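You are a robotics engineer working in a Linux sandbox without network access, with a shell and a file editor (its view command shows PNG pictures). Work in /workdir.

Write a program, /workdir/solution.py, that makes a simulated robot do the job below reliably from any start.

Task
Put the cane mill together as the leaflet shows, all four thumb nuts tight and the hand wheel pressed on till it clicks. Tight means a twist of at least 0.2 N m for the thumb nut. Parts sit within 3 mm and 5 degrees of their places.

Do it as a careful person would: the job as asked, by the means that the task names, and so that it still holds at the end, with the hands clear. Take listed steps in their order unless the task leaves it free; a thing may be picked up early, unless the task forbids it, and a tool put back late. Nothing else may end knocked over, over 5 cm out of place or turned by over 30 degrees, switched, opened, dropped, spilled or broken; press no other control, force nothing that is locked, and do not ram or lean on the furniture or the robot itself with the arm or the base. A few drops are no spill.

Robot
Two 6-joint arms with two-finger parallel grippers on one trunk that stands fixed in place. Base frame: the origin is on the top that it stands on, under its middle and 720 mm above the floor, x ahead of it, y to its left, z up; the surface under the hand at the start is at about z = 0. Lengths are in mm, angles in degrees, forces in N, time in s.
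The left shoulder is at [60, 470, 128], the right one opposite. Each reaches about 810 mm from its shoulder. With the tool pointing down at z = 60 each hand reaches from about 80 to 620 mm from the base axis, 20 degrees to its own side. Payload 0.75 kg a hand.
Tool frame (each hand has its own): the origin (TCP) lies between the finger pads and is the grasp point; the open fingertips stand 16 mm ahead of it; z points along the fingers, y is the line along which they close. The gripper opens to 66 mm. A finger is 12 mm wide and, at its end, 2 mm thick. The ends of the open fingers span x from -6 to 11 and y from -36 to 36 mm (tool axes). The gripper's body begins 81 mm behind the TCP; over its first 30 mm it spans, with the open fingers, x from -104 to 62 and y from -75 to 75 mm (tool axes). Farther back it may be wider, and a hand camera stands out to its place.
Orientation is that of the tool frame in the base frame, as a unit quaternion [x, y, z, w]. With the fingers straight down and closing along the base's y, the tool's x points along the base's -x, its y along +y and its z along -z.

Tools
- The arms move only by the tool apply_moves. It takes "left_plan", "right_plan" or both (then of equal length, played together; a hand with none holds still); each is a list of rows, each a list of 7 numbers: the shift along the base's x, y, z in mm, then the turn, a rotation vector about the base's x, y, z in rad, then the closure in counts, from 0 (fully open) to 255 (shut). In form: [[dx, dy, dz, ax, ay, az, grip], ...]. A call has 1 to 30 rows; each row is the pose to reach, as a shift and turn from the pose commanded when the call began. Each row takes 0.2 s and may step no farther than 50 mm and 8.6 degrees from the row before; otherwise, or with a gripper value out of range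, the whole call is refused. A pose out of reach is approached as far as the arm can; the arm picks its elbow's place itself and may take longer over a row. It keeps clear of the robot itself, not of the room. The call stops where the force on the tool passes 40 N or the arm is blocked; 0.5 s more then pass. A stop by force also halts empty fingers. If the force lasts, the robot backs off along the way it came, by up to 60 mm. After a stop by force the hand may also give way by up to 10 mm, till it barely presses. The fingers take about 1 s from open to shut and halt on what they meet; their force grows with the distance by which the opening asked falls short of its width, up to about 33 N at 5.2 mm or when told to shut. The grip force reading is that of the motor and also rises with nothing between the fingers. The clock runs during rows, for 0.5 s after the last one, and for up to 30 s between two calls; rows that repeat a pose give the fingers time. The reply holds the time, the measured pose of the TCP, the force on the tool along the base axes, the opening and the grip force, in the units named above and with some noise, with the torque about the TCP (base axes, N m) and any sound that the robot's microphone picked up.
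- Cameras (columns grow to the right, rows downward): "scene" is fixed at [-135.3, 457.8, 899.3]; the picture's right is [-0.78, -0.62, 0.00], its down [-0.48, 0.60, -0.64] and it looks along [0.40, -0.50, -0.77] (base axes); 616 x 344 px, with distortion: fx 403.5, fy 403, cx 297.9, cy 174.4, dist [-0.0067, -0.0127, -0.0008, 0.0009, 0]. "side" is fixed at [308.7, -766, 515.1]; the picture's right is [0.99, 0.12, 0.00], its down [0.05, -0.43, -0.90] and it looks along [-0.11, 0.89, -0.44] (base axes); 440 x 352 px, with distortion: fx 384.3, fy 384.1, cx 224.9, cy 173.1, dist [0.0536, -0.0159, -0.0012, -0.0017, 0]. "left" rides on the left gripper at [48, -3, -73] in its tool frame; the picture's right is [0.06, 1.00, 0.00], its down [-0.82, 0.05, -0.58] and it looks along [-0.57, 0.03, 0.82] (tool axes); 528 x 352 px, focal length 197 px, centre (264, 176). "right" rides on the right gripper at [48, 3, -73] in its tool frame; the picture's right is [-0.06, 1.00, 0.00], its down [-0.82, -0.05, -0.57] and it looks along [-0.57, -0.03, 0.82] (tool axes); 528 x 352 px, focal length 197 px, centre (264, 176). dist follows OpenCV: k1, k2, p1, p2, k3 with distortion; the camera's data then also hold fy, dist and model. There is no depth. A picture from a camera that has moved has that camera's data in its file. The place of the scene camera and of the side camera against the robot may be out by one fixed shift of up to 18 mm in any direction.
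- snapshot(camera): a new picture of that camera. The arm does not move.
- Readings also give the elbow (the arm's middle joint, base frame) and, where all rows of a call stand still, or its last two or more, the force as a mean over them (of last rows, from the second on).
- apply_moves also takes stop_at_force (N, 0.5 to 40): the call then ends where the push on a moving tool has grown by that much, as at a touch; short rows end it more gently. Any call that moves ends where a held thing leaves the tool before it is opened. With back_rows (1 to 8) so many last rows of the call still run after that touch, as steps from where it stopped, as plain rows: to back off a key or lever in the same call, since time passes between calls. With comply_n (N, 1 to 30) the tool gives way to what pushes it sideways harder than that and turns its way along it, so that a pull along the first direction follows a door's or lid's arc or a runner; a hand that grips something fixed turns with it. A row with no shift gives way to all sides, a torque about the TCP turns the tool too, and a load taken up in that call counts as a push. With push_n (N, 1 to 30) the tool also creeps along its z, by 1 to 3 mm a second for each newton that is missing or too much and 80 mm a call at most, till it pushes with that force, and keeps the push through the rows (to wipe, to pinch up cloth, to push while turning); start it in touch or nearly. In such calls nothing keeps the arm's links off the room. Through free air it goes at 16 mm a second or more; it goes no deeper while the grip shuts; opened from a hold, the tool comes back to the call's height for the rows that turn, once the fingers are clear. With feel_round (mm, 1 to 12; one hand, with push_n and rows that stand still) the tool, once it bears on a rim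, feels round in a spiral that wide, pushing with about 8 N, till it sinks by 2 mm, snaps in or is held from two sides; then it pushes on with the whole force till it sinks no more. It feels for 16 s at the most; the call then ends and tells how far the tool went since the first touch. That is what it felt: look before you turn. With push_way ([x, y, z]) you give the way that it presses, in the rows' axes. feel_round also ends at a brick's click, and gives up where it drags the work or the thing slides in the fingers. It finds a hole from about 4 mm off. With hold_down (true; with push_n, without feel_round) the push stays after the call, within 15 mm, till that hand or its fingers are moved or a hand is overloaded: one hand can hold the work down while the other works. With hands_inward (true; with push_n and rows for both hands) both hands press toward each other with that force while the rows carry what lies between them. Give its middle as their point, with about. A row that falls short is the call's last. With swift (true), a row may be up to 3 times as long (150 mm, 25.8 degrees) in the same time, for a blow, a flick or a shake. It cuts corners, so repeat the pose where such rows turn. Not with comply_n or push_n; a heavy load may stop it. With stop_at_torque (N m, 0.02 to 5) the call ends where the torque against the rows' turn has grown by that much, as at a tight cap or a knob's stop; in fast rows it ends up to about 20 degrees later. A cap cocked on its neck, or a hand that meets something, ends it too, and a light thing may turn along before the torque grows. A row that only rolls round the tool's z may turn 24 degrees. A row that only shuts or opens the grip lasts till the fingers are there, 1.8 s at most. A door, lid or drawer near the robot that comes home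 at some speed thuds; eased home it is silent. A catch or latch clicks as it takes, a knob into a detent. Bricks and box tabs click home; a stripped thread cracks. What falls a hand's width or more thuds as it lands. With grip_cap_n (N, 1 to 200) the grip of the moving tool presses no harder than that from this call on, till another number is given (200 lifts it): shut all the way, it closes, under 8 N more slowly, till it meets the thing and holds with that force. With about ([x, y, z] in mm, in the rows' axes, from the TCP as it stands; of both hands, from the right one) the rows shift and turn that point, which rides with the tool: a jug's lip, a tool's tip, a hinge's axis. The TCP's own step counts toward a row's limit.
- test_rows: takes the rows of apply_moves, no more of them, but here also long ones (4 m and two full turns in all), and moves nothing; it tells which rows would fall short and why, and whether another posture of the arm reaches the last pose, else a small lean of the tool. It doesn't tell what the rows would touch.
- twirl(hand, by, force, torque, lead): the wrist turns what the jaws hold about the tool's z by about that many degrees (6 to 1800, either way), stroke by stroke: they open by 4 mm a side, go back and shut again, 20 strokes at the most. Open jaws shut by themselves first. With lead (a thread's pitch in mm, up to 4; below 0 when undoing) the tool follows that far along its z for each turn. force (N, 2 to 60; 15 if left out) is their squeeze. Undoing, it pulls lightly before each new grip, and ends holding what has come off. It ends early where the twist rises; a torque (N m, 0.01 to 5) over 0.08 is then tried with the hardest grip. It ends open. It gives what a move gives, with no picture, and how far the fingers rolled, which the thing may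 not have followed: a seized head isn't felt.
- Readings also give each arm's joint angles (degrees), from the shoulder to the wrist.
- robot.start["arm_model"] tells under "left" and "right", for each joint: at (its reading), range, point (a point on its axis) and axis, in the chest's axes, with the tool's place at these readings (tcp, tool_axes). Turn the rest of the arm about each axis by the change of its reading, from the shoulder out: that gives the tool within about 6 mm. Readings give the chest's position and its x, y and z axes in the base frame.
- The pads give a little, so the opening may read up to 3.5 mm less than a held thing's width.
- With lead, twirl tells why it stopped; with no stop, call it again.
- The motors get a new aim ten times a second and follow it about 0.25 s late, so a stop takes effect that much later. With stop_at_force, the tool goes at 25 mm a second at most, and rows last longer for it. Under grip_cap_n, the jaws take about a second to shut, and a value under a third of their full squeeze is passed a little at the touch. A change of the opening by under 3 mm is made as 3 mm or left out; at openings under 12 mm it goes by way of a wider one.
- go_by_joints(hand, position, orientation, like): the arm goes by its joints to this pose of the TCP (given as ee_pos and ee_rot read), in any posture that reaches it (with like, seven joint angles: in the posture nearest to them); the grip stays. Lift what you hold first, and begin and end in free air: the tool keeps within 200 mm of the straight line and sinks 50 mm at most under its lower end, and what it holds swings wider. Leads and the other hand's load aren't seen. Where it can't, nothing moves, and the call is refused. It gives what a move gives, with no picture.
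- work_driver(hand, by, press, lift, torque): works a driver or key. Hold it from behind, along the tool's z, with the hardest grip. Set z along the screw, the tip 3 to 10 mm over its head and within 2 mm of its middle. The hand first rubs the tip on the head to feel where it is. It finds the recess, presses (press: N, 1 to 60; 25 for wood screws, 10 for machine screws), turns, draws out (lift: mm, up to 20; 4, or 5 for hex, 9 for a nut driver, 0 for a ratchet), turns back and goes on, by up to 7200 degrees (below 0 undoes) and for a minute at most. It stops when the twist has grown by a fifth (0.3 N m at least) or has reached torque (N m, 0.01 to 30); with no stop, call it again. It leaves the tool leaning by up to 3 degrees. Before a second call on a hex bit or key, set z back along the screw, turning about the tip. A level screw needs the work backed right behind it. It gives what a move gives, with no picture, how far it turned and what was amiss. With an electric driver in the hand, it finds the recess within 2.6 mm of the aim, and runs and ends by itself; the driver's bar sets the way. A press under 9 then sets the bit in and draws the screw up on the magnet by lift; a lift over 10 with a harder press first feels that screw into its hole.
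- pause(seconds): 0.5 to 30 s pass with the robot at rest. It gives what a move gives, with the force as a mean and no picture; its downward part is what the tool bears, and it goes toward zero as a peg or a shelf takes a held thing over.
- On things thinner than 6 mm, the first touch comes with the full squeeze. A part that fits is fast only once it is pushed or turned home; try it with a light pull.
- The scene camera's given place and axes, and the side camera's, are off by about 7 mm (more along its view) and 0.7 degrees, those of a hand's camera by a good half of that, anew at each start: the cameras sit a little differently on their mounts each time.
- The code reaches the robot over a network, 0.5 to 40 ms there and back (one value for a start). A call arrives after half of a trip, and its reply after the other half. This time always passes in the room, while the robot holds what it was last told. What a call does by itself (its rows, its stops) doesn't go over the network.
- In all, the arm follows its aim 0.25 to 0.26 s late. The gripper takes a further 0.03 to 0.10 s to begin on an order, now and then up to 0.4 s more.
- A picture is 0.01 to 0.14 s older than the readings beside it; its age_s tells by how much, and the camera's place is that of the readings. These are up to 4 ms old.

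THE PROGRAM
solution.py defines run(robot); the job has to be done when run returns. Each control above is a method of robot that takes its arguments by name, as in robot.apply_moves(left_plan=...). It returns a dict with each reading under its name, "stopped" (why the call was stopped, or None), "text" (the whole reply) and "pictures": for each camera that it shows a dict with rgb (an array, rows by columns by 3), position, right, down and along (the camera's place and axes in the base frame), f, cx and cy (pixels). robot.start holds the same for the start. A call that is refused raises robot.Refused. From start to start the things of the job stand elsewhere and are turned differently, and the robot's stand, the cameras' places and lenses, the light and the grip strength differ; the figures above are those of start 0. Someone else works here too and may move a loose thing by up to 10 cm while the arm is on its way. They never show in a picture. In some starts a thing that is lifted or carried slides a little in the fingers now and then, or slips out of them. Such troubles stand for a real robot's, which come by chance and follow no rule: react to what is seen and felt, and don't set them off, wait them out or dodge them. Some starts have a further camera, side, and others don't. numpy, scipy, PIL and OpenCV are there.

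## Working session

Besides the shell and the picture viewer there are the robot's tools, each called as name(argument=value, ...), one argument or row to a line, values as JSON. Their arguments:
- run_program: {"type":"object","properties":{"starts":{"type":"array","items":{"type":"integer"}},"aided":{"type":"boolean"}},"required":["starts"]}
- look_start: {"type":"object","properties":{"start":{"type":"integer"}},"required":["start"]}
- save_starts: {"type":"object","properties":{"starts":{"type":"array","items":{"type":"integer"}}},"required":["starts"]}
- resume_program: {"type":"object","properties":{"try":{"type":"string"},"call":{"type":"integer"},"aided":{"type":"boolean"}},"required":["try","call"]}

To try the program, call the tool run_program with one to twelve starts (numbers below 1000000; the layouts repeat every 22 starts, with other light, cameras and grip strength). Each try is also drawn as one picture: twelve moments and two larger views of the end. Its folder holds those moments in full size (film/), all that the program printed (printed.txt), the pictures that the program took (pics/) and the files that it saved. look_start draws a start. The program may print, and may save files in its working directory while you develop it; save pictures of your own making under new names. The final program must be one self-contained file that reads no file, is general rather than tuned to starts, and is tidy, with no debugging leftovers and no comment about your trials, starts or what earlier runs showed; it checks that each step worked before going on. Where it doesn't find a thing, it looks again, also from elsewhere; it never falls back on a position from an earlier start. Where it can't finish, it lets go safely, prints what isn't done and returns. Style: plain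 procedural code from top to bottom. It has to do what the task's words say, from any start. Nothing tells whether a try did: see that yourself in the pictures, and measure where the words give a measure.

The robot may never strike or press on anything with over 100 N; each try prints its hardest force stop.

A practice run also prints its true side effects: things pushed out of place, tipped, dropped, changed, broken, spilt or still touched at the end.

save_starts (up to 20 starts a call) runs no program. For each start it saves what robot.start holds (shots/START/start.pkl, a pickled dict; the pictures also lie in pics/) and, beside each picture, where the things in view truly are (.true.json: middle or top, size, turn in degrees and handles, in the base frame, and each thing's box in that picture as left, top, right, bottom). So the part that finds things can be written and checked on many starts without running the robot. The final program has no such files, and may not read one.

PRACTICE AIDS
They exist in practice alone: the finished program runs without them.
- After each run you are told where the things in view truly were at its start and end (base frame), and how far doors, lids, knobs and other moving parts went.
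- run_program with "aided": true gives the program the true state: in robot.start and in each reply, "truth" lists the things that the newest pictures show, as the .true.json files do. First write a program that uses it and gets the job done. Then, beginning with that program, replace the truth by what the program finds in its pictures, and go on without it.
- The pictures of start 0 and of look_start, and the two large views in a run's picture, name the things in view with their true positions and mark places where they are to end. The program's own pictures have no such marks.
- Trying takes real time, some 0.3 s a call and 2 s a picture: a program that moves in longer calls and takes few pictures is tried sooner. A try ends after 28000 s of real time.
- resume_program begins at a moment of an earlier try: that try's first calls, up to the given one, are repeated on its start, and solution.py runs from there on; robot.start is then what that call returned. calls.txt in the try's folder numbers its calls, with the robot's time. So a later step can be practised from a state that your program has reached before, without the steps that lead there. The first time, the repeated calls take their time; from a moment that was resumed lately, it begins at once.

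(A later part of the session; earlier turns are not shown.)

run_program(
  starts=[1,2,3,4,5,6],
)

```text
start 1: the program ran to its end; ended at 252 s after 171 calls; force stops 2, the hardest at 41 N; side effects: mill tray is still touched; mill frame is still touched; picture: runs/032_start1/film.png
truly, at the start (base frame, mm): cane mill frame middle [254.0, -5.0, 93.0], turned -88.0 degrees; short roller middle [92.0, 217.0, 35.0], turned 2.0 degrees; long roller middle [166.0, 218.0, 35.0], turned 2.0 degrees; juice pan middle [279.0, 156.0, 24.0], turned -88.0 degrees; nylon block middle [279.0, 286.0, 33.0], turned -88.0 degrees; brass saddle middle [289.0, -156.0, 24.0], turned -88.0 degrees; nylon block middle [281.0, 231.0, 33.0], turned -88.0 degrees; brass saddle middle [154.0, -160.0, 24.0], turned -88.0 degrees; mill cover middle [295.0, -259.0, 23.0], turned -88.0 degrees; thumb nut middle [109.0, 80.0, 20.0], turned -88.0 degrees; thumb nut middle [111.0, 20.0, 20.0], turned -88.0 degrees; thumb nut middle [113.0, -39.0, 20.0], turned -88.0 degrees; thumb nut middle [115.0, -99.0, 20.0], turned -88.0 degrees; hand wheel middle [152.0, -265.0, 41.0], turned -88.0 degrees; cane mill leaflet middle [502.0, -3.0, 333.0], turned -93.0 degrees; cane mill board middle [209.0, -6.0, 12.0], turned -88.0 degrees
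truly, at the end (base frame, mm): cane mill frame middle [254.0, -5.0, 93.0], turned -88.0 degrees; short roller middle [92.0, 217.0, 35.0], turned 2.0 degrees; long roller middle [166.0, 215.0, 35.0], turned 2.0 degrees; juice pan middle [254.0, -6.0, 78.0], turned -88.0 degrees; nylon block middle [280.0, 286.0, 33.0], turned -88.0 degrees; brass saddle middle [289.0, -156.0, 24.0], turned -88.0 degrees; nylon block middle [281.0, 231.0, 33.0], turned -88.0 degrees; brass saddle middle [154.0, -160.0, 24.0], turned -88.0 degrees; mill cover middle [295.0, -259.0, 23.0], turned -88.0 degrees; thumb nut middle [109.0, 80.0, 20.0], turned -88.0 degrees; thumb nut middle [111.0, 20.0, 20.0], turned -88.0 degrees; thumb nut middle [113.0, -40.0, 20.0], turned -88.0 degrees; thumb nut middle [115.0, -99.0, 20.0], turned -88.0 degrees; hand wheel middle [152.0, -265.0, 41.0], turned -88.0 degrees; cane mill board middle [209.0, -6.0, 12.0], turned -88.0 degrees; cane mill leaflet middle [502.0, -3.0, 333.0], turned -93.0 degrees
juice pan: stopped in row 1 (left hand): the force on the tool passed its limit at 41 N (the readings are from after the stop); the commanded pose is now the measured one; trying again
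juice pan: stopped in row 1 (left hand): the force on the tool passed its limit at 40 N (the readings are from after the stop); the commanded pose is now the measured one; trying again
juice pan: stopped in row 3 (left hand): the force on the tool changed by as much as was asked; the commanded pose now lies on the row's line, as far along as the tool got; trying again
juice pan: stopped in row 3 (left hand): the force on the tool changed by as much as was asked; the commanded pose now lies on the row's line, as far along as the tool got; trying again
juice pan: stopped in row 3 (left hand): the force on the tool changed by as much as was asked; the commanded pose now lies on the row's line, as far along as the tool got; trying again

start 2: the program ran to its end; ended at 1360 s after 992 calls; force stops 0; side effects: none; picture: runs/032_start2/film.png
truly, at the start (base frame, mm): cane mill frame middle [265.0, 26.0, 93.0], turned -93.0 degrees; short roller middle [121.0, 260.0, 35.0], turned -3.0 degrees; long roller middle [195.0, 256.0, 35.0], turned -3.0 degrees; juice pan middle [302.0, 185.0, 24.0], turned -93.0 degrees; nylon block middle [313.0, 314.0, 33.0], turned -93.0 degrees; brass saddle middle [287.0, -127.0, 24.0], turned -93.0 degrees; nylon block middle [311.0, 259.0, 33.0], turned -93.0 degrees; brass saddle middle [152.0, -121.0, 24.0], turned -93.0 degrees; mill cover middle [285.0, -230.0, 23.0], turned -93.0 degrees; thumb nut middle [127.0, 123.0, 20.0], turned -93.0 degrees; thumb nut middle [124.0, 63.0, 20.0], turned -93.0 degrees; thumb nut middle [121.0, 3.0, 20.0], turned -93.0 degrees; thumb nut middle [118.0, -57.0, 20.0], turned -93.0 degrees; hand wheel middle [142.0, -225.0, 41.0], turned -93.0 degrees; cane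 mill leaflet middle [510.0, 26.0, 333.0], turned -90.0 degrees; cane mill board middle [220.0, 28.0, 12.0], turned -93.0 degrees
truly, at the end (base frame, mm): cane mill frame middle [267.0, 26.0, 93.0], turned -94.0 degrees; short roller middle [267.0, 32.0, 86.0], turned -4.0 degrees; long roller middle [266.0, 18.0, 128.0], turned -4.0 degrees; juice pan middle [267.0, 26.0, 44.0], turned -93.0 degrees; nylon block middle [269.0, 67.0, 108.0], turned 87.0 degrees; brass saddle middle [269.0, 67.0, 141.0], turned 86.0 degrees; nylon block middle [264.0, -13.0, 108.0], turned -93.0 degrees; brass saddle middle [264.0, -14.0, 141.0], turned -94.0 degrees; mill cover middle [266.0, 26.0, 164.0], turned -93.0 degrees; thumb nut middle [242.0, 68.0, 165.0], turned 147.0 degrees; thumb nut middle [296.0, 64.0, 165.0], turned -1.0 degrees; thumb nut middle [237.0, -12.0, 165.0], turned -148.0 degrees; thumb nut middle [291.0, -16.0, 165.0], turned 97.0 degrees; hand wheel middle [263.0, -62.0, 128.0], turned -4.0 degrees; cane mill board middle [221.0, 28.0, 12.0], turned -93.0 degrees
left saddle: stopped in row 1 (left hand): the force on the tool changed by as much as was asked; the commanded pose now lies on the row's line, as far along as the tool got; trying again
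thumb nut 1: stopped in row 7 (left hand): the held thing left the tool; the commanded pose is now the measured one; trying again
thumb nut 2: stopped in row 4 (right hand): the held thing left the tool; the commanded pose is now the measured one; trying again

start 3: the program ran to its end; ended at 210 s after 132 calls; force stops 0; side effects: none; picture: runs/032_start3/film.png
truly, at the start (base frame, mm): cane mill frame middle [260.0, 9.0, 93.0], turned -86.0 degrees; short roller middle [91.0, 225.0, 35.0], turned 4.0 degrees; long roller middle [165.0, 228.0, 35.0], turned 4.0 degrees; juice pan middle [279.0, 170.0, 24.0], turned -86.0 degrees; nylon block middle [275.0, 300.0, 33.0], turned -86.0 degrees; brass saddle middle [300.0, -141.0, 24.0], turned -86.0 degrees; nylon block middle [279.0, 246.0, 33.0], turned -86.0 degrees; brass saddle middle [165.0, -150.0, 24.0], turned -86.0 degrees; mill cover middle [310.0, -244.0, 23.0], turned -86.0 degrees; thumb nut middle [112.0, 89.0, 20.0], turned -86.0 degrees; thumb nut middle [116.0, 29.0, 20.0], turned -86.0 degrees; thumb nut middle [120.0, -31.0, 20.0], turned -86.0 degrees; thumb nut middle [124.0, -91.0, 20.0], turned -86.0 degrees; hand wheel middle [167.0, -255.0, 41.0], turned -86.0 degrees; cane mill leaflet middle [511.0, 37.0, 333.0], turned -90.0 degrees; cane mill board middle [215.0, 6.0, 12.0], turned -86.0 degrees
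truly, at the end (base frame, mm): cane mill frame middle [260.0, 9.0, 93.0], turned -86.0 degrees; short roller middle [91.0, 225.0, 35.0], turned 4.0 degrees; long roller middle [165.0, 227.0, 35.0], turned 4.0 degrees; juice pan middle [259.0, 9.0, 44.0], turned -86.0 degrees; nylon block middle [275.0, 300.0, 33.0], turned -86.0 degrees; brass saddle middle [300.0, -141.0, 24.0], turned -86.0 degrees; nylon block middle [279.0, 246.0, 33.0], turned -86.0 degrees; brass saddle middle [165.0, -150.0, 24.0], turned -86.0 degrees; mill cover middle [310.0, -244.0, 23.0], turned -86.0 degrees; thumb nut middle [112.0, 89.0, 20.0], turned -86.0 degrees; thumb nut middle [116.0, 29.0, 20.0], turned -86.0 degrees; thumb nut middle [120.0, -31.0, 20.0], turned -86.0 degrees; thumb nut middle [124.0, -91.0, 20.0], turned -86.0 degrees; hand wheel middle [167.0, -255.0, 41.0], turned -86.0 degrees; cane mill board middle [215.0, 6.0, 12.0], turned -86.0 degrees; cane mill leaflet middle [511.0, 37.0, 333.0], turned -90.0 degrees
juice pan: the pan doesn't sit right; trying again
juice pan: the pan isn't seen where it should be; trying again
juice pan: the pan isn't seen where it should be; trying again
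juice pan: the pan isn't seen where it should be; trying again
juice pan: the pan isn't seen where it should be; trying again

start 4: the program ran to its end; ended at 251 s after 168 calls; force stops 0; side effects: mill frame is still touched; picture: runs/032_start4/film.png
truly, at the start (base frame, mm): cane mill frame middle [259.0, -30.0, 93.0], turned -89.0 degrees; short roller middle [100.0, 194.0, 35.0], turned 1.0 degrees; long roller middle [174.0, 194.0, 35.0], turned 1.0 degrees; juice pan middle [285.0, 130.0, 24.0], turned -89.0 degrees; nylon block middle [288.0, 261.0, 33.0], turned -89.0 degrees; brass saddle middle [292.0, -181.0, 24.0], turned -89.0 degrees; nylon block middle [289.0, 206.0, 33.0], turned -89.0 degrees; brass saddle middle [157.0, -184.0, 24.0], turned -89.0 degrees; mill cover middle [297.0, -284.0, 23.0], turned -89.0 degrees; thumb nut middle [115.0, 57.0, 20.0], turned -89.0 degrees; thumb nut middle [116.0, -3.0, 20.0], turned -89.0 degrees; thumb nut middle [118.0, -63.0, 20.0], turned -89.0 degrees; thumb nut middle [119.0, -123.0, 20.0], turned -89.0 degrees; hand wheel middle [154.0, -289.0, 41.0], turned -89.0 degrees; cane mill leaflet middle [496.0, 18.0, 333.0], turned -90.0 degrees; cane mill board middle [214.0, -31.0, 12.0], turned -89.0 degrees
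truly, at the end (base frame, mm): cane mill frame middle [258.0, -29.0, 93.0], turned -89.0 degrees; short roller middle [100.0, 194.0, 35.0], turned 1.0 degrees; long roller middle [174.0, 191.0, 35.0], turned 1.0 degrees; juice pan middle [259.0, -30.0, 44.0], turned -89.0 degrees; nylon block middle [288.0, 261.0, 33.0], turned -89.0 degrees; brass saddle middle [292.0, -181.0, 24.0], turned -89.0 degrees; nylon block middle [289.0, 206.0, 33.0], turned -89.0 degrees; brass saddle middle [157.0, -184.0, 24.0], turned -89.0 degrees; mill cover middle [298.0, -284.0, 23.0], turned -89.0 degrees; thumb nut middle [115.0, 57.0, 20.0], turned -89.0 degrees; thumb nut middle [117.0, -3.0, 20.0], turned -89.0 degrees; thumb nut middle [118.0, -63.0, 20.0], turned -89.0 degrees; thumb nut middle [119.0, -123.0, 20.0], turned -89.0 degrees; hand wheel middle [155.0, -289.0, 41.0], turned -89.0 degrees; cane mill board middle [214.0, -31.0, 12.0], turned -89.0 degrees; cane mill leaflet middle [496.0, 18.0, 333.0], turned -90.0 degrees
juice pan: stopped in row 1 (left hand): the force on the tool changed by as much as was asked; the commanded pose now lies on the row's line, as far along as the tool got; trying again
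juice pan: stopped in row 1 (left hand): the force on the tool changed by as much as was asked; the commanded pose now lies on the row's line, as far along as the tool got; trying again
juice pan: the pan doesn't sit right; trying again
juice pan: the pan isn't seen where it should be; trying again
juice pan: the hand meets something; trying again

start 5: the program ran to its end; ended at 260 s after 181 calls; force stops 2, the hardest at 41 N; side effects: mill tray is still touched; picture: runs/032_start5/film.png
truly, at the start (base frame, mm): cane mill frame middle [255.0, 32.0, 93.0], turned -89.0 degrees; short roller middle [98.0, 257.0, 35.0], turned 1.0 degrees; long roller middle [172.0, 256.0, 35.0], turned 1.0 degrees; juice pan middle [283.0, 192.0, 24.0], turned -89.0 degrees; nylon block middle [286.0, 322.0, 33.0], turned -89.0 degrees; brass saddle middle [287.0, -120.0, 24.0], turned -89.0 degrees; nylon block middle [287.0, 267.0, 33.0], turned -89.0 degrees; brass saddle middle [152.0, -121.0, 24.0], turned -89.0 degrees; mill cover middle [292.0, -223.0, 23.0], turned -89.0 degrees; thumb nut middle [112.0, 120.0, 20.0], turned -89.0 degrees; thumb nut middle [113.0, 60.0, 20.0], turned -89.0 degrees; thumb nut middle [114.0, 0.0, 20.0], turned -89.0 degrees; thumb nut middle [115.0, -60.0, 20.0], turned -89.0 degrees; hand wheel middle [149.0, -226.0, 41.0], turned -89.0 degrees; cane mill leaflet middle [500.0, 12.0, 333.0], turned -88.0 degrees; cane mill board middle [210.0, 31.0, 12.0], turned -89.0 degrees
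truly, at the end (base frame, mm): cane mill frame middle [255.0, 32.0, 93.0], turned -89.0 degrees; short roller middle [98.0, 257.0, 35.0], turned 1.0 degrees; long roller middle [172.0, 254.0, 35.0], turned 1.0 degrees; juice pan middle [254.0, 31.0, 77.0], turned -90.0 degrees; nylon block middle [287.0, 322.0, 33.0], turned -89.0 degrees; brass saddle middle [288.0, -120.0, 24.0], turned -89.0 degrees; nylon block middle [287.0, 267.0, 33.0], turned -89.0 degrees; brass saddle middle [153.0, -122.0, 24.0], turned -89.0 degrees; mill cover middle [292.0, -223.0, 23.0], turned -89.0 degrees; thumb nut middle [112.0, 120.0, 20.0], turned -89.0 degrees; thumb nut middle [113.0, 60.0, 20.0], turned -89.0 degrees; thumb nut middle [114.0, 0.0, 20.0], turned -89.0 degrees; thumb nut middle [115.0, -60.0, 20.0], turned -89.0 degrees; hand wheel middle [149.0, -226.0, 41.0], turned -89.0 degrees; cane mill board middle [211.0, 31.0, 12.0], turned -89.0 degrees; cane mill leaflet middle [500.0, 12.0, 333.0], turned -88.0 degrees
juice pan: stopped in row 1 (left hand): the force on the tool changed by as much as was asked; the commanded pose now lies on the row's line, as far along as the tool got; trying again
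juice pan: stopped in row 1 (left hand): the force on the tool passed its limit at 40 N (the readings are from after the stop); the commanded pose is now the measured one; trying again
juice pan: stopped in row 3 (left hand): the force on the tool changed by as much as was asked; the commanded pose now lies on the row's line, as far along as the tool got; trying again
juice pan: stopped in row 1 (left hand): the force on the tool passed its limit at 41 N (the readings are from after the stop); the commanded pose is now the measured one; trying again
juice pan: stopped in row 1 (left hand): the force on the tool changed by as much as was asked; the commanded pose now lies on the row's line, as far along as the tool got; trying again

start 6: the program ran to its end; ended at 415 s after 275 calls; force stops 0; side effects: none; picture: runs/032_start6/film.png
truly, at the start (base frame, mm): cane mill frame middle [259.0, 11.0, 93.0], turned -89.0 degrees; short roller middle [101.0, 236.0, 35.0], turned 1.0 degrees; long roller middle [175.0, 236.0, 35.0], turned 1.0 degrees; juice pan middle [286.0, 172.0, 24.0], turned -89.0 degrees; nylon block middle [289.0, 302.0, 33.0], turned -89.0 degrees; brass saddle middle [291.0, -140.0, 24.0], turned -89.0 degrees; nylon block middle [290.0, 247.0, 33.0], turned -89.0 degrees; brass saddle middle [156.0, -142.0, 24.0], turned -89.0 degrees; mill cover middle [295.0, -243.0, 23.0], turned -89.0 degrees; thumb nut middle [115.0, 99.0, 20.0], turned -89.0 degrees; thumb nut middle [116.0, 39.0, 20.0], turned -89.0 degrees; thumb nut middle [117.0, -21.0, 20.0], turned -89.0 degrees; thumb nut middle [118.0, -81.0, 20.0], turned -89.0 degrees; hand wheel middle [152.0, -247.0, 41.0], turned -89.0 degrees; cane mill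 leaflet middle [501.0, 20.0, 333.0], turned -93.0 degrees; cane mill board middle [214.0, 11.0, 12.0], turned -89.0 degrees
truly, at the end (base frame, mm): cane mill frame middle [258.0, 12.0, 93.0], turned -89.0 degrees; short roller middle [258.0, 17.0, 86.0], turned 1.0 degrees; long roller middle [258.0, 4.0, 128.0], turned 1.0 degrees; juice pan middle [258.0, 11.0, 44.0], turned -89.0 degrees; nylon block middle [257.0, 52.0, 108.0], turned 91.0 degrees; brass saddle middle [257.0, 51.0, 141.0], turned -89.0 degrees; nylon block middle [258.0, -28.0, 108.0], turned -89.0 degrees; brass saddle middle [156.0, -142.0, 24.0], turned -89.0 degrees; mill cover middle [295.0, -243.0, 23.0], turned -89.0 degrees; thumb nut middle [115.0, 99.0, 20.0], turned -89.0 degrees; thumb nut middle [116.0, 39.0, 20.0], turned -89.0 degrees; thumb nut middle [117.0, -21.0, 20.0], turned -89.0 degrees; thumb nut middle [118.0, -81.0, 20.0], turned -89.0 degrees; hand wheel middle [152.0, -247.0, 41.0], turned -89.0 degrees; cane mill board middle [214.0, 11.0, 12.0], turned -89.0 degrees; cane mill leaflet middle [501.0, 20.0, 333.0], turned -93.0 degrees
long roller: stopped in row 2 (left hand): the force on the tool changed by as much as was asked; the commanded pose now lies on the row's line, as far along as the tool got; trying again
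left saddle: the saddle doesn't sit right; trying again
```

```bash
cd /workdir; cat dev/tr.py; sed -i 's/; the commanded pose now lies on the row.s line, as far along as the tool got//; s/the force on the tool changed by as much as was asked/TOUCH/' runs/032_start*/trace.txt; python3 dev/tr.py 032_start1 33 100 2 | cut -c1-190
```

```text
# tr.py run [from to [level]] : level 0 events, 1 +looks, 2 all
import sys,re
run=sys.argv[1]; a=sys.argv[2:]+[None]*3; lo,hi,lv=int(a[0] or 0),int(a[1] or 99999),int(a[2] or 0)
for l in open(f'/workdir/runs/{run}/trace.txt'):
    l=l.rstrip(); m=re.match(r' *(\d+) +(\d+)s (.*)',l)
    if m:
        if not lo<=int(m[1])<=hi: continue
        b=m[3]
        if b.startswith('    ') and lv<2 and '!' not in b: continue
        if b.startswith(('LOOK','SEARCH')) and lv<1: continue
        l=m[1]+(' '+m[2]+'s' if b.startswith(('STEP','END')) else '')+' '+b
    elif hi<9999: continue
    print(re.sub(r'\[ ','[',re.sub(r' +',' ',l)).replace('. ',' ').replace('.]',']').replace('-0 ','0 ')[:330])
33 LOOK r fr+74 bo+79
33 SEARCH 19.5s wheel 0.78 [151.2 -264.7 12.7] [0 0 1]
33 SEARCH 7.8s cover 0.80 [293.8 -261.8 13.9] [0 0 1]
33 SEARCH 6.4s saddle 0.83 [289.8 -158.8 13.5] [0 0 1]
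33 SEARCH 6.2s saddle 0.82 [154.1 -161.2 13.6] [0 0 1]
33 SEARCH 1.9s nut 0.84 [112.4 79.7 11.8] [0 0 1]
33 SEARCH 2.8s nut 0.84 [115.9 -99.2 12.4] [0 0 1]
33 SEARCH 3.2s nut 0.82 [114 19.7 12.5] [0 0 1]
33 SEARCH 2.5s nut 0.81 [114.9 -40.4 12.8] [0 0 1]
33 SEARCH 10.3s pan 0.83 [285 150.9 9.2] [0 0 1]
33 SEARCH 18.3s short roller 0.63 [98.2 212.2 37.5] [0 1 0]
33 SEARCH 16.9s short roller 0.62 [171.3 226 37.2] [0 1 0]
33 SEARCH 4.3s block 0.79 [287 227.7 12.5] [0 0 1]
33 SEARCH 3.9s block 0.75 [286.6 283.8 12.1] [0 0 1]
33 140s STEP fit juice pan
34 r 15 [25.7 -292.8 -0.5] F [3 4 4] w 66.0 [209.4 -375.9 230.1]
35 l 1 [0.4 -1.2 2.4] F [-1 2 -2] w 21.4 [204.6 376.4 231.1]
36 l 18 [29.7 -227.6 -142.8] F [-2 4 0] w 21.4 [228.6 149.1 87.3]
37 LOOK l fr+76 pa+80 lo+54
38 l 3 [-3.2 5.8 -33.6] F [1 0 3] w 21.4 [226 150 56.8]
39 LOOK l fr+74 pa+79 lo+58
40 l 2 [0.1 0.2 -13.6] F [1 0 3] w 21.4 [227.1 149.2 42.9]
41 l 1 [0 0.8 -8.5] F [2 -1 3] w 21.4 [226.2 149.6 35 ]
42 l 1 [1.5 -2.2 3.3] F [0 0 2] w 2.0 [226.7 150.1 34.3]
43 l 5 [1 -3.4 55.9] F [0 1 -5] w 2.0 pa[31.8 157.7 47.4] t[0.4 -0.7] y-0.2
44 LOOK l pa+71* lo+54 pa[31.3 158.2 47.9] t[0.4 -0.6] y0.2
44 PICK_UP 16.0s None pan left cost 3.7 grip 0.1 z[0.1 -5 -57.1] goal [256.5 -7.6 32.1] slip [-1.2 -0.1 -2.5 -0.1 -0.4 -0.3]
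45 l 21 [-25.2 -163.4 126.1] F [0 0 1] w 2.0 pa[1.9 -9.5 184 ] t[-0.3 1.1] y0.1
46 LOOK l fr+78 bo+83 nu+83 nu+82 nu+84 pa+78* pa[2.1 -9.6 184.5] t[-0.2 0.7] y0.1
47 l 2 [1.9 11.7 -12.6] F [3 -12 2] w 2.0 pa[2.2 -0.6 157.9] t[0.3 -1.2] y0.1
48 l 2 [-5 -2.4 17.4] F [2 -6 0] w 2.0 pa[1.9 -1.9 173.2] t[-0.2 0.3] y0.2
49 l 1 [-2 2.3 -2.8] F [4 -11 4] w 2.0 pa[0.3 -1.3 173 ] t[-0.2 0.4] y0.1
50 l 1 [3.6 2.7 -6.2] F [2 -9 1] w 2.0 pa[-1.1 0.3 170.3] t[0 0] y-0.2
51 LOOK l fr+77 bo+84 nu+82 nu+81 nu+83 pa+81* pa[-1.1 0.4 170.5] t[0.1 0.1] y-0.2
52 l 3 [1 0.3 -30.7] F [2 -7 2] w 2.0 stop_at=16 pa[-1.1 3 141.2] t[0.1 0 ] y-0.0
53 l 3 [0.2 0.6 -38.5] F [-1 -1 2] w 2.0 stop_at=16 pa[-0.3 5.2 111.2] t[-0.1 0.1] y-0.1
54 l 2 [-5 -2.2 -28.9] F [0 -1 2] w 2.0 stop_at=16 pa[0.2 4.7 82.6] t[0.2 -1 ] y0.0
55 LOOK l fr+70 bo+82 nu+78 nu+80 pa+74* pa[0.2 4.6 81.6] t[0.4 -1.1] y-0.2
56 l 1 [0.6 -5.6 1.2] F [-2 8 -1] w 2.0 pa[-1.4 1.5 77.9] t[0.2 -0.8] y-0.2
57 l 1 [5.6 -0.3 15.1] F [2 -6 -2] w 2.0 pa[0.2 -1.7 82.1] t[0 0.3] y-0.1
58 l 3 [-1.7 6.7 -49.6] F [0 -4 2] w 2.0 stop_at=16 pa[1.1 2.1 51 ] t[0 -0] y0.3
59 l 3 [-5.3 -0.5 -28 ] F [2 -2 9] w 2.0 stop_at=16 pa[-3.6 2.1 25.6] t[0.2 -0.3] y-0.0
60 l 1 [7.3 -4.8 -1.1] F [-4 8 10] w 2.0 stop_at=16 pa[-3 -1.2 25.9] t[-0.1 0.2] y-0.6
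61 l 1 [2.1 2.8 -6.8] F [-2 5 14] w 2.0 stop_at=16 pa[-1.8 -2.8 25.8] t[0 0.8] y-0.4
62 l 1 [0.8 5.1 -7 ] F [-2 5 20] w 2.1 stop_at=16 pa[-1.6 -2.4 25.6] t[0.1 0.9] y0.2
63 l 1 [1.1 3.6 -5.7] F [-2 -1 27] w 2.1 stop_at=16 pa[-1.4 -2.4 25.8] t[-0.1 0.9] y0.2
64 l 1 [1.4 2 -4.1] F [-5 5 25] w 2.1 stop_at=16 pa[-1.2 -2.7 25.7] t[-0.1 0.9] y-0.0
65 l 1 [1.1 2.6 -4.5] F [-5 7 27] w 2.1 stop_at=16 pa[-1 -2.8 25.6] t[0 0.5] y-0.4
66 l 1 [1 2.2 -4.5] F [-4 2 31] w 2.2 stop_at=16 pa[-1 -2.8 24.3] t[0 0.5] y-0.2
67 l 1 [0.9 2.5 -3.7] F [-6 0 35] w 2.1 stop_at=16 pa[-0.8 -2.6 24.2] t[0 0.5] y-0.0
68 l 1 [0.7 2.5 -3.6] F [-5 0 38] w 2.1 stop_at=16 pa[-0.5 -2.6 24.3] t[-0.2 0.5] y-0.0
69 l 1 [0.3 2.4 -3.5] F [-1 3 0] w 2.1 stop_at=16 pa[-0.8 -2.7 24.2] t[-0.1 0.6] y-0.2 ! stopped in row 1 (left hand): the force on the tool passed its limit at 41 N (the readings are from a
69 TROUBLE stopped in row 1 (left hand): the force on the tool passed its limit at 41 N (the readings are from after the stop)
70 go_by l 1 [0 0 0] F [0 0 8] w 2.1 pa[-0.7 -2.5 24.1] t[0 0.5] y-0.1
71 l 1 [0.9 -3.3 17.2] F [0 5 -2] w 2.1 pa[-1.1 1 24.6] t[0.1 -0.7] y-0.4
72 l 2 [-0.6 -2.3 17.1] F [0 -1 -4] w 2.1 pa[-1.1 -0.4 35.1] t[0.1 -0.3] y0.3
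73 l 3 [0.9 -0.8 33.7] F [0 0 -4] w 2.1 pa[-1.2 -2.4 66.6] t[0.3 -0.1] y-0.1
74 l 4 [-2.1 -1.7 39.7] F [1 -1 -6] w 2.1 pa[-0.3 -6.2 106.9] t[0 1] y0.2
75 l 4 [0.3 0.1 43.1] F [0 2 -5] w 2.1 pa[1 -6.4 149.2] t[-0.3 1 ] y0.1
76 l 3 [-0.4 -1.2 25.3] F [-3 11 -5] w 2.1 pa[1.3 -8.8 190.3] t[-0.5 2.2] y-0.3
77 l 2 [3.3 10.9 -3.5] F [2 -12 2] w 2.1 pa[0.7 -2.3 180.9] t[-0.3 0.5] y0.2
78 LOOK l fr+77 bo+83 nu+82 nu+81 nu+84 pa+81* pa[0.3 -2 181.7] t[-0.3 -0.8] y0.6
79 l 1 [-0.5 3.3 -11.3] F [3 -12 2] w 2.0 pa[-0.3 0.1 168.9] t[-0.3 -0.6] y-0.0
80 LOOK l fr+75 bo+84 nu+83 nu+83 nu+83 pa+78* pa[0 0.2 170.4] t[-0.3 -0.2] y-0.1
81 l 3 [0 0.6 -29.8] F [4 -12 1] w 2.0 stop_at=16 pa[-0.4 1.4 140.5] t[0.2 0.1] y-0.3
82 l 3 [-4 -0.9 -43.6] F [1 -2 2] w 2.0 stop_at=16 pa[-0.6 3.9 107.7] t[0.2 -0.3] y-0.1
83 l 2 [-0.6 0.6 -25.7] F [1 0 2] w 2.0 stop_at=16 pa[-0.8 4.6 84.2] t[0.1 -0.5] y0.0
84 l 1 [1.3 -5.5 -1.8] F [0 3 -1] w 2.0 stop_at=16 pa[0.2 1.5 79.1] t[0.1 -0.1] y0.1
85 LOOK l fr+66 bo+82 nu+80 nu+80 pa+77* pa[0 1.6 78.5] t[0.1 -0.4] y-0.4
86 l 1 [0.1 -2.1 10 ] F [0 3 -3] w 2.0 pa[-0.2 1.2 79.6] t[0.3 -0.3] y0.1
87 l 1 [0.2 -1 9.1] F [0 0 -5] w 2.0 pa[-0.6 0 82 ] t[0.1 -0.1] y0.1
88 l 3 [3.5 7.3 -49.7] F [0 -3 2] w 2.0 stop_at=16 pa[-0.1 1.7 50.3] t[-0.2 -0.3] y-0.2
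89 l 3 [-0.4 0.9 -26.5] F [-1 -4 5] w 2.0 stop_at=16 pa[-3.3 -0.8 29.2] t[-0.1 0.5] y-0.9
90 l 1 [4.6 -4 -3.8] F [-4 9 9] w 2.0 stop_at=16 pa[-2.6 -0.2 26.2] t[-0.1 0.3] y0.4
91 l 1 [2.6 0.6 -4.9] F [-5 8 14] w 2.1 stop_at=16 pa[-2.4 -0.6 25.8] t[-0.1 0.3] y0.4
92 l 1 [1.5 3.7 -7.3] F [-5 8 19] w 2.0 stop_at=16 pa[-2 -2.1 25.2] t[0.3 0.6] y-0.4
93 l 1 [0.9 4.5 -7.4] F [-5 4 22] w 2.0 stop_at=16 pa[-1.7 -2.4 25.3] t[0.2 0.7] y-0.5
94 l 1 [1.3 2.6 -4.6] F [-7 6 26] w 2.0 stop_at=16 pa[-1.2 -2.1 25.6] t[-0.1 0.7] y-0.0
95 l 1 [1.1 2 -4.4] F [-5 1 31] w 2.0 stop_at=16 pa[-1 -2.2 25.6] t[-0.1 0.7] y-0.0
96 l 1 [0.9 2.1 -4.4] F [-7 5 31] w 2.0 stop_at=16 pa[-0.8 -2.3 25.7] t[-0.1 0.8] y-0.0
97 l 1 [0.8 2.1 -4.4] F [-9 6 36] w 2.0 stop_at=16 pa[-0.5 -2.3 25.9] t[-0.2 0.7] y-0.1
98 l 1 [0.2 2 -4.4] F [0 4 0] w 2.1 stop_at=16 pa[-0.6 -2.3 25.8] t[-0.2 0.6] y-0.2 ! stopped in row 1 (left hand): the force on the tool passed its limit at 40 N (the readings are from afte
98 TROUBLE stopped in row 1 (left hand): the force on the tool passed its limit at 40 N (the readings are from after the stop)
99 go_by l 1 [0 0 0] F [0 0 7] w 2.1 pa[-0.6 -2.3 25.8] t[-0.2 0.6] y-0.2
100 l 1 [0.9 -3.3 17.2] F [-1 2 -2] w 2.1 pa[-1.3 0.2 25.8] t[0.1 -0.1] y-0.2
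```

```bash
cd /workdir; python3 dev/tr.py 032_start1 101 171 2 | cut -c1-150 | tail -32; ls runs/032_start1/film; cat dev/see.py
```

```text
143 LOOK l fr+78 bo+82 nu+82 nu+80 nu+84 pa+78* pa[1.3 -3.1 182.1] t[-0.2 0.5] y0.4
144 l 1 [-1.9 4.9 -4.3] F [3 -12 2] w 2.0 pa[1.2 -1.2 169.1] t[0.2 0 ] y0.3
145 LOOK l fr+76 bo+84 nu+82 nu+83 nu+83 pa+77* pa[1 -1 169.1] t[0.3 0 ] y0.4
146 l 3 [-4.7 1.1 -30.5] F [4 -10 1] w 2.0 stop_at=16 pa[0.4 1.7 140.3] t[0 0] y0.2
147 l 3 [-0.9 -0.1 -42.6] F [0 0 1] w 2.0 stop_at=16 pa[-1 3.1 109.2] t[0 -0.4] y-0.2
148 l 2 [3.4 1.9 -25 ] F [-1 -1 1] w 2.0 stop_at=16 pa[-1.4 4.8 84.4] t[0.1 -0.6] y-0.1
149 l 1 [2.7 -5.4 -2 ] F [-1 3 0] w 2.0 stop_at=16 pa[0.4 0.3 81.7] t[0 0.4] y0.1
150 LOOK l fr+71 bo+84 nu+80 nu+80 pa+77* pa[0.4 0.6 81.4] t[0 -1.2] y-0.3
151 l 3 [-1.1 5.1 -36.4] F [1 -5 12] w 2.0 stop_at=16 pa[0.4 0.6 53.6] t[-0.3 -0.1] y-0.1
152 l 3 [-0.3 0.2 -27.4] F [0 2 -1] w 2.1 stop_at=16 pa[1.3 -2.3 54.4] t[-0.8 1.4] y-0.7 ! stopped in row 3 (left hand): TOUCH
152 TROUBLE stopped in row 3 (left hand): TOUCH
153 go_by l 1 [0 0 0] F [0 0 7] w 2.0 pa[1.4 -2.1 54.5] t[-0.8 1.4] y-0.6
154 l 1 [0.6 -2.8 17.3] F [0 2 -3] w 2.0 pa[0.3 -0.1 54.2] t[-0.6 0.7] y-0.8
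155 l 2 [3.4 -0.9 17.9] F [-1 -1 -5] w 2.0 pa[0.9 -0.6 66.4] t[-0.6 0.5] y-0.6
156 l 3 [0 0 32.6] F [0 -1 -5] w 2.0 pa[1.2 -1.8 99.5] t[-0.6 0.9] y-0.3
157 l 3 [0.3 -1.2 37.9] F [1 -1 -4] w 2.0 pa[3.4 -4 136.6] t[-1 1.6] y-0.4
158 l 4 [-5.8 -1.8 41.8] F [0 3 -4] w 2.0 pa[3.4 -6.5 183.3] t[-1.2 2.7] y-0.6
159 l 1 [-1.8 3.9 -7.1] F [1 0 0] w 2.0 pa[1.3 -3.7 183.5] t[-0.8 1.9] y-0.5
160 l 2 [4.5 -0.4 -7.8] F [-3 11 -5] w 2.0 pa[0.5 -2.4 176.2] t[0 -0.7] y0.1
161 LOOK l fr+76 bo+84 nu+82 nu+81 nu+83 pa+79* pa[0.1 -2.2 176.4] t[0.1 0.7] y0.5
162 l 1 [-1.2 3 -2.2] F [2 -6 1] w 2.0 pa[-0.3 -1.8 171.2] t[0.3 0.5] y-0.1
163 LOOK l fr+75 bo+82 nu+82 nu+83 nu+83 pa+77* pa[0.1 -1.9 171.2] t[0.2 0.5] y-0.0
164 l 3 [-3.2 0.5 -30.2] F [3 -11 1] w 2.0 stop_at=16 pa[0.4 -0.2 137.1] t[0.2 -0.2] y-0.2
165 l 3 [-0.4 0.6 -46 ] F [1 0 2] w 2.0 stop_at=16 pa[0.4 1.9 103 ] t[-0.2 -0.2] y-0.0
166 l 2 [-1.2 1.7 -19.6] F [1 0 2] w 2.0 stop_at=16 pa[-1.1 4.4 83.3] t[-0.2 -0.7] y-0.1
167 LOOK l fr+67 bo+81 nu+76 nu+79 pa+79* pa[-2 5 83.3] t[-0.1 -2 ] y0.4
168 l 1 [4.6 1.1 6.6] F [3 -9 0] w 2.0 pa[-2.2 3.7 76.8] t[0.3 -1.1] y-0.3
169 l 1 [3.2 -5.9 8.5] F [1 -2 -3] w 2.0 pa[1.1 0.4 81.2] t[0.2 0.1] y0.0
170 l 3 [-5.6 4.8 -50.3] F [0 -4 12] w 2.0 stop_at=16 pa[-0.4 1.5 54 ] t[-0.1 0.4] y0.1
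171 l 3 [2.4 2.4 -31.5] F [0 0 0] w 2.1 stop_at=16 pa[0.9 -2 55.9] t[-1.2 2.1] y-0.1 ! stopped in row 3 (left hand): TOUCH
171 ERROR RuntimeError("stopped in row 3 (left hand): TOUCH") ['run:1689', 'run:1600', 'assemble:1605', 'carry_out:1671', 'carry_out:1584', 'need:349'
171 292s END
00_0s.png
01_10s.png
02_38s.png
03_52s.png
04_99s.png
05_111s.png
06_133s.png
07_148s.png
08_174s.png
09_194s.png
10_229s.png
11_252s.png
# see.py run call,call,... [cols] [scale] [crop] : overlay of what was believed after these looks
from lib import *
def looks(run):
    out={}
    with open(f'/workdir/runs/{run}/looks.pkl','rb') as f:
        while True:
            try: r=pickle.load(f); out[r[0]]=r
            except Exception: return out
def pic(run,n,h):
    fs=sorted(glob.glob(f'/workdir/runs/{run}/pics/*_{h}.png'),key=lambda f:abs(int(os.path.basename(f).split('_')[0])-n-1))
    return cv2.imread(fs[0])[:,:,::-1].copy()
def view_of(run,rec):
    n,h,at,f,c,things,tool,opening=rec[:8]; rgb=cv2.imdecode(rec[8],1)
    lab=cv2.cvtColor(cv2.GaussianBlur(rgb.astype("f4"),(0,0),0.6)/255,cv2.COLOR_RGB2Lab); w=lab*np.float32([1,1.3,1.3])
    v=SimpleNamespace(at=at,focal=f,centre=c,size=np.array(rgb.shape[1::-1]),rgb=rgb,lab=lab,colours=colour_maps(lab),dx=cv2.Scharr(w,-1,1,0,scale=1/32),dy=cv2.Scharr(w,-1,0,1,scale=1/32))
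    v.edge_maps=edge_maps(v); v.fingers=silhouette(v,[p for _,p in finger_solids(opening,-1)+finger_solids(opening,1)],tool)
    return v
if __name__=='__main__':
    run=sys.argv[1]; L=looks(run); ims=[]; a=sys.argv[3:]+[None]*4; sc=float(a[1] or 1.5)
    for n in sys.argv[2].split(','):
        plain=n.endswith('p'); n=int(n.rstrip('p')); n=min(L,key=lambda k:abs(k-n)); v=view_of(run,L[n])
        im=draw(v,[] if plain else [(SHAPES[k],T) for k,T,_ in L[n][5]],sc)
        if a[2]: x0,y0,x1,y1=[int(float(t)*sc) for t in a[2].split(',')]; im=im[y0:y1,x0:x1].copy()
        cv2.putText(im,str(n),(4,16),0,0.6,(0,255,255),2); ims.append(im)
    if os.path.exists('/tmp/m.png'): os.remove('/tmp/m.png')
    mont(ims,int(a[0] or 2))
```

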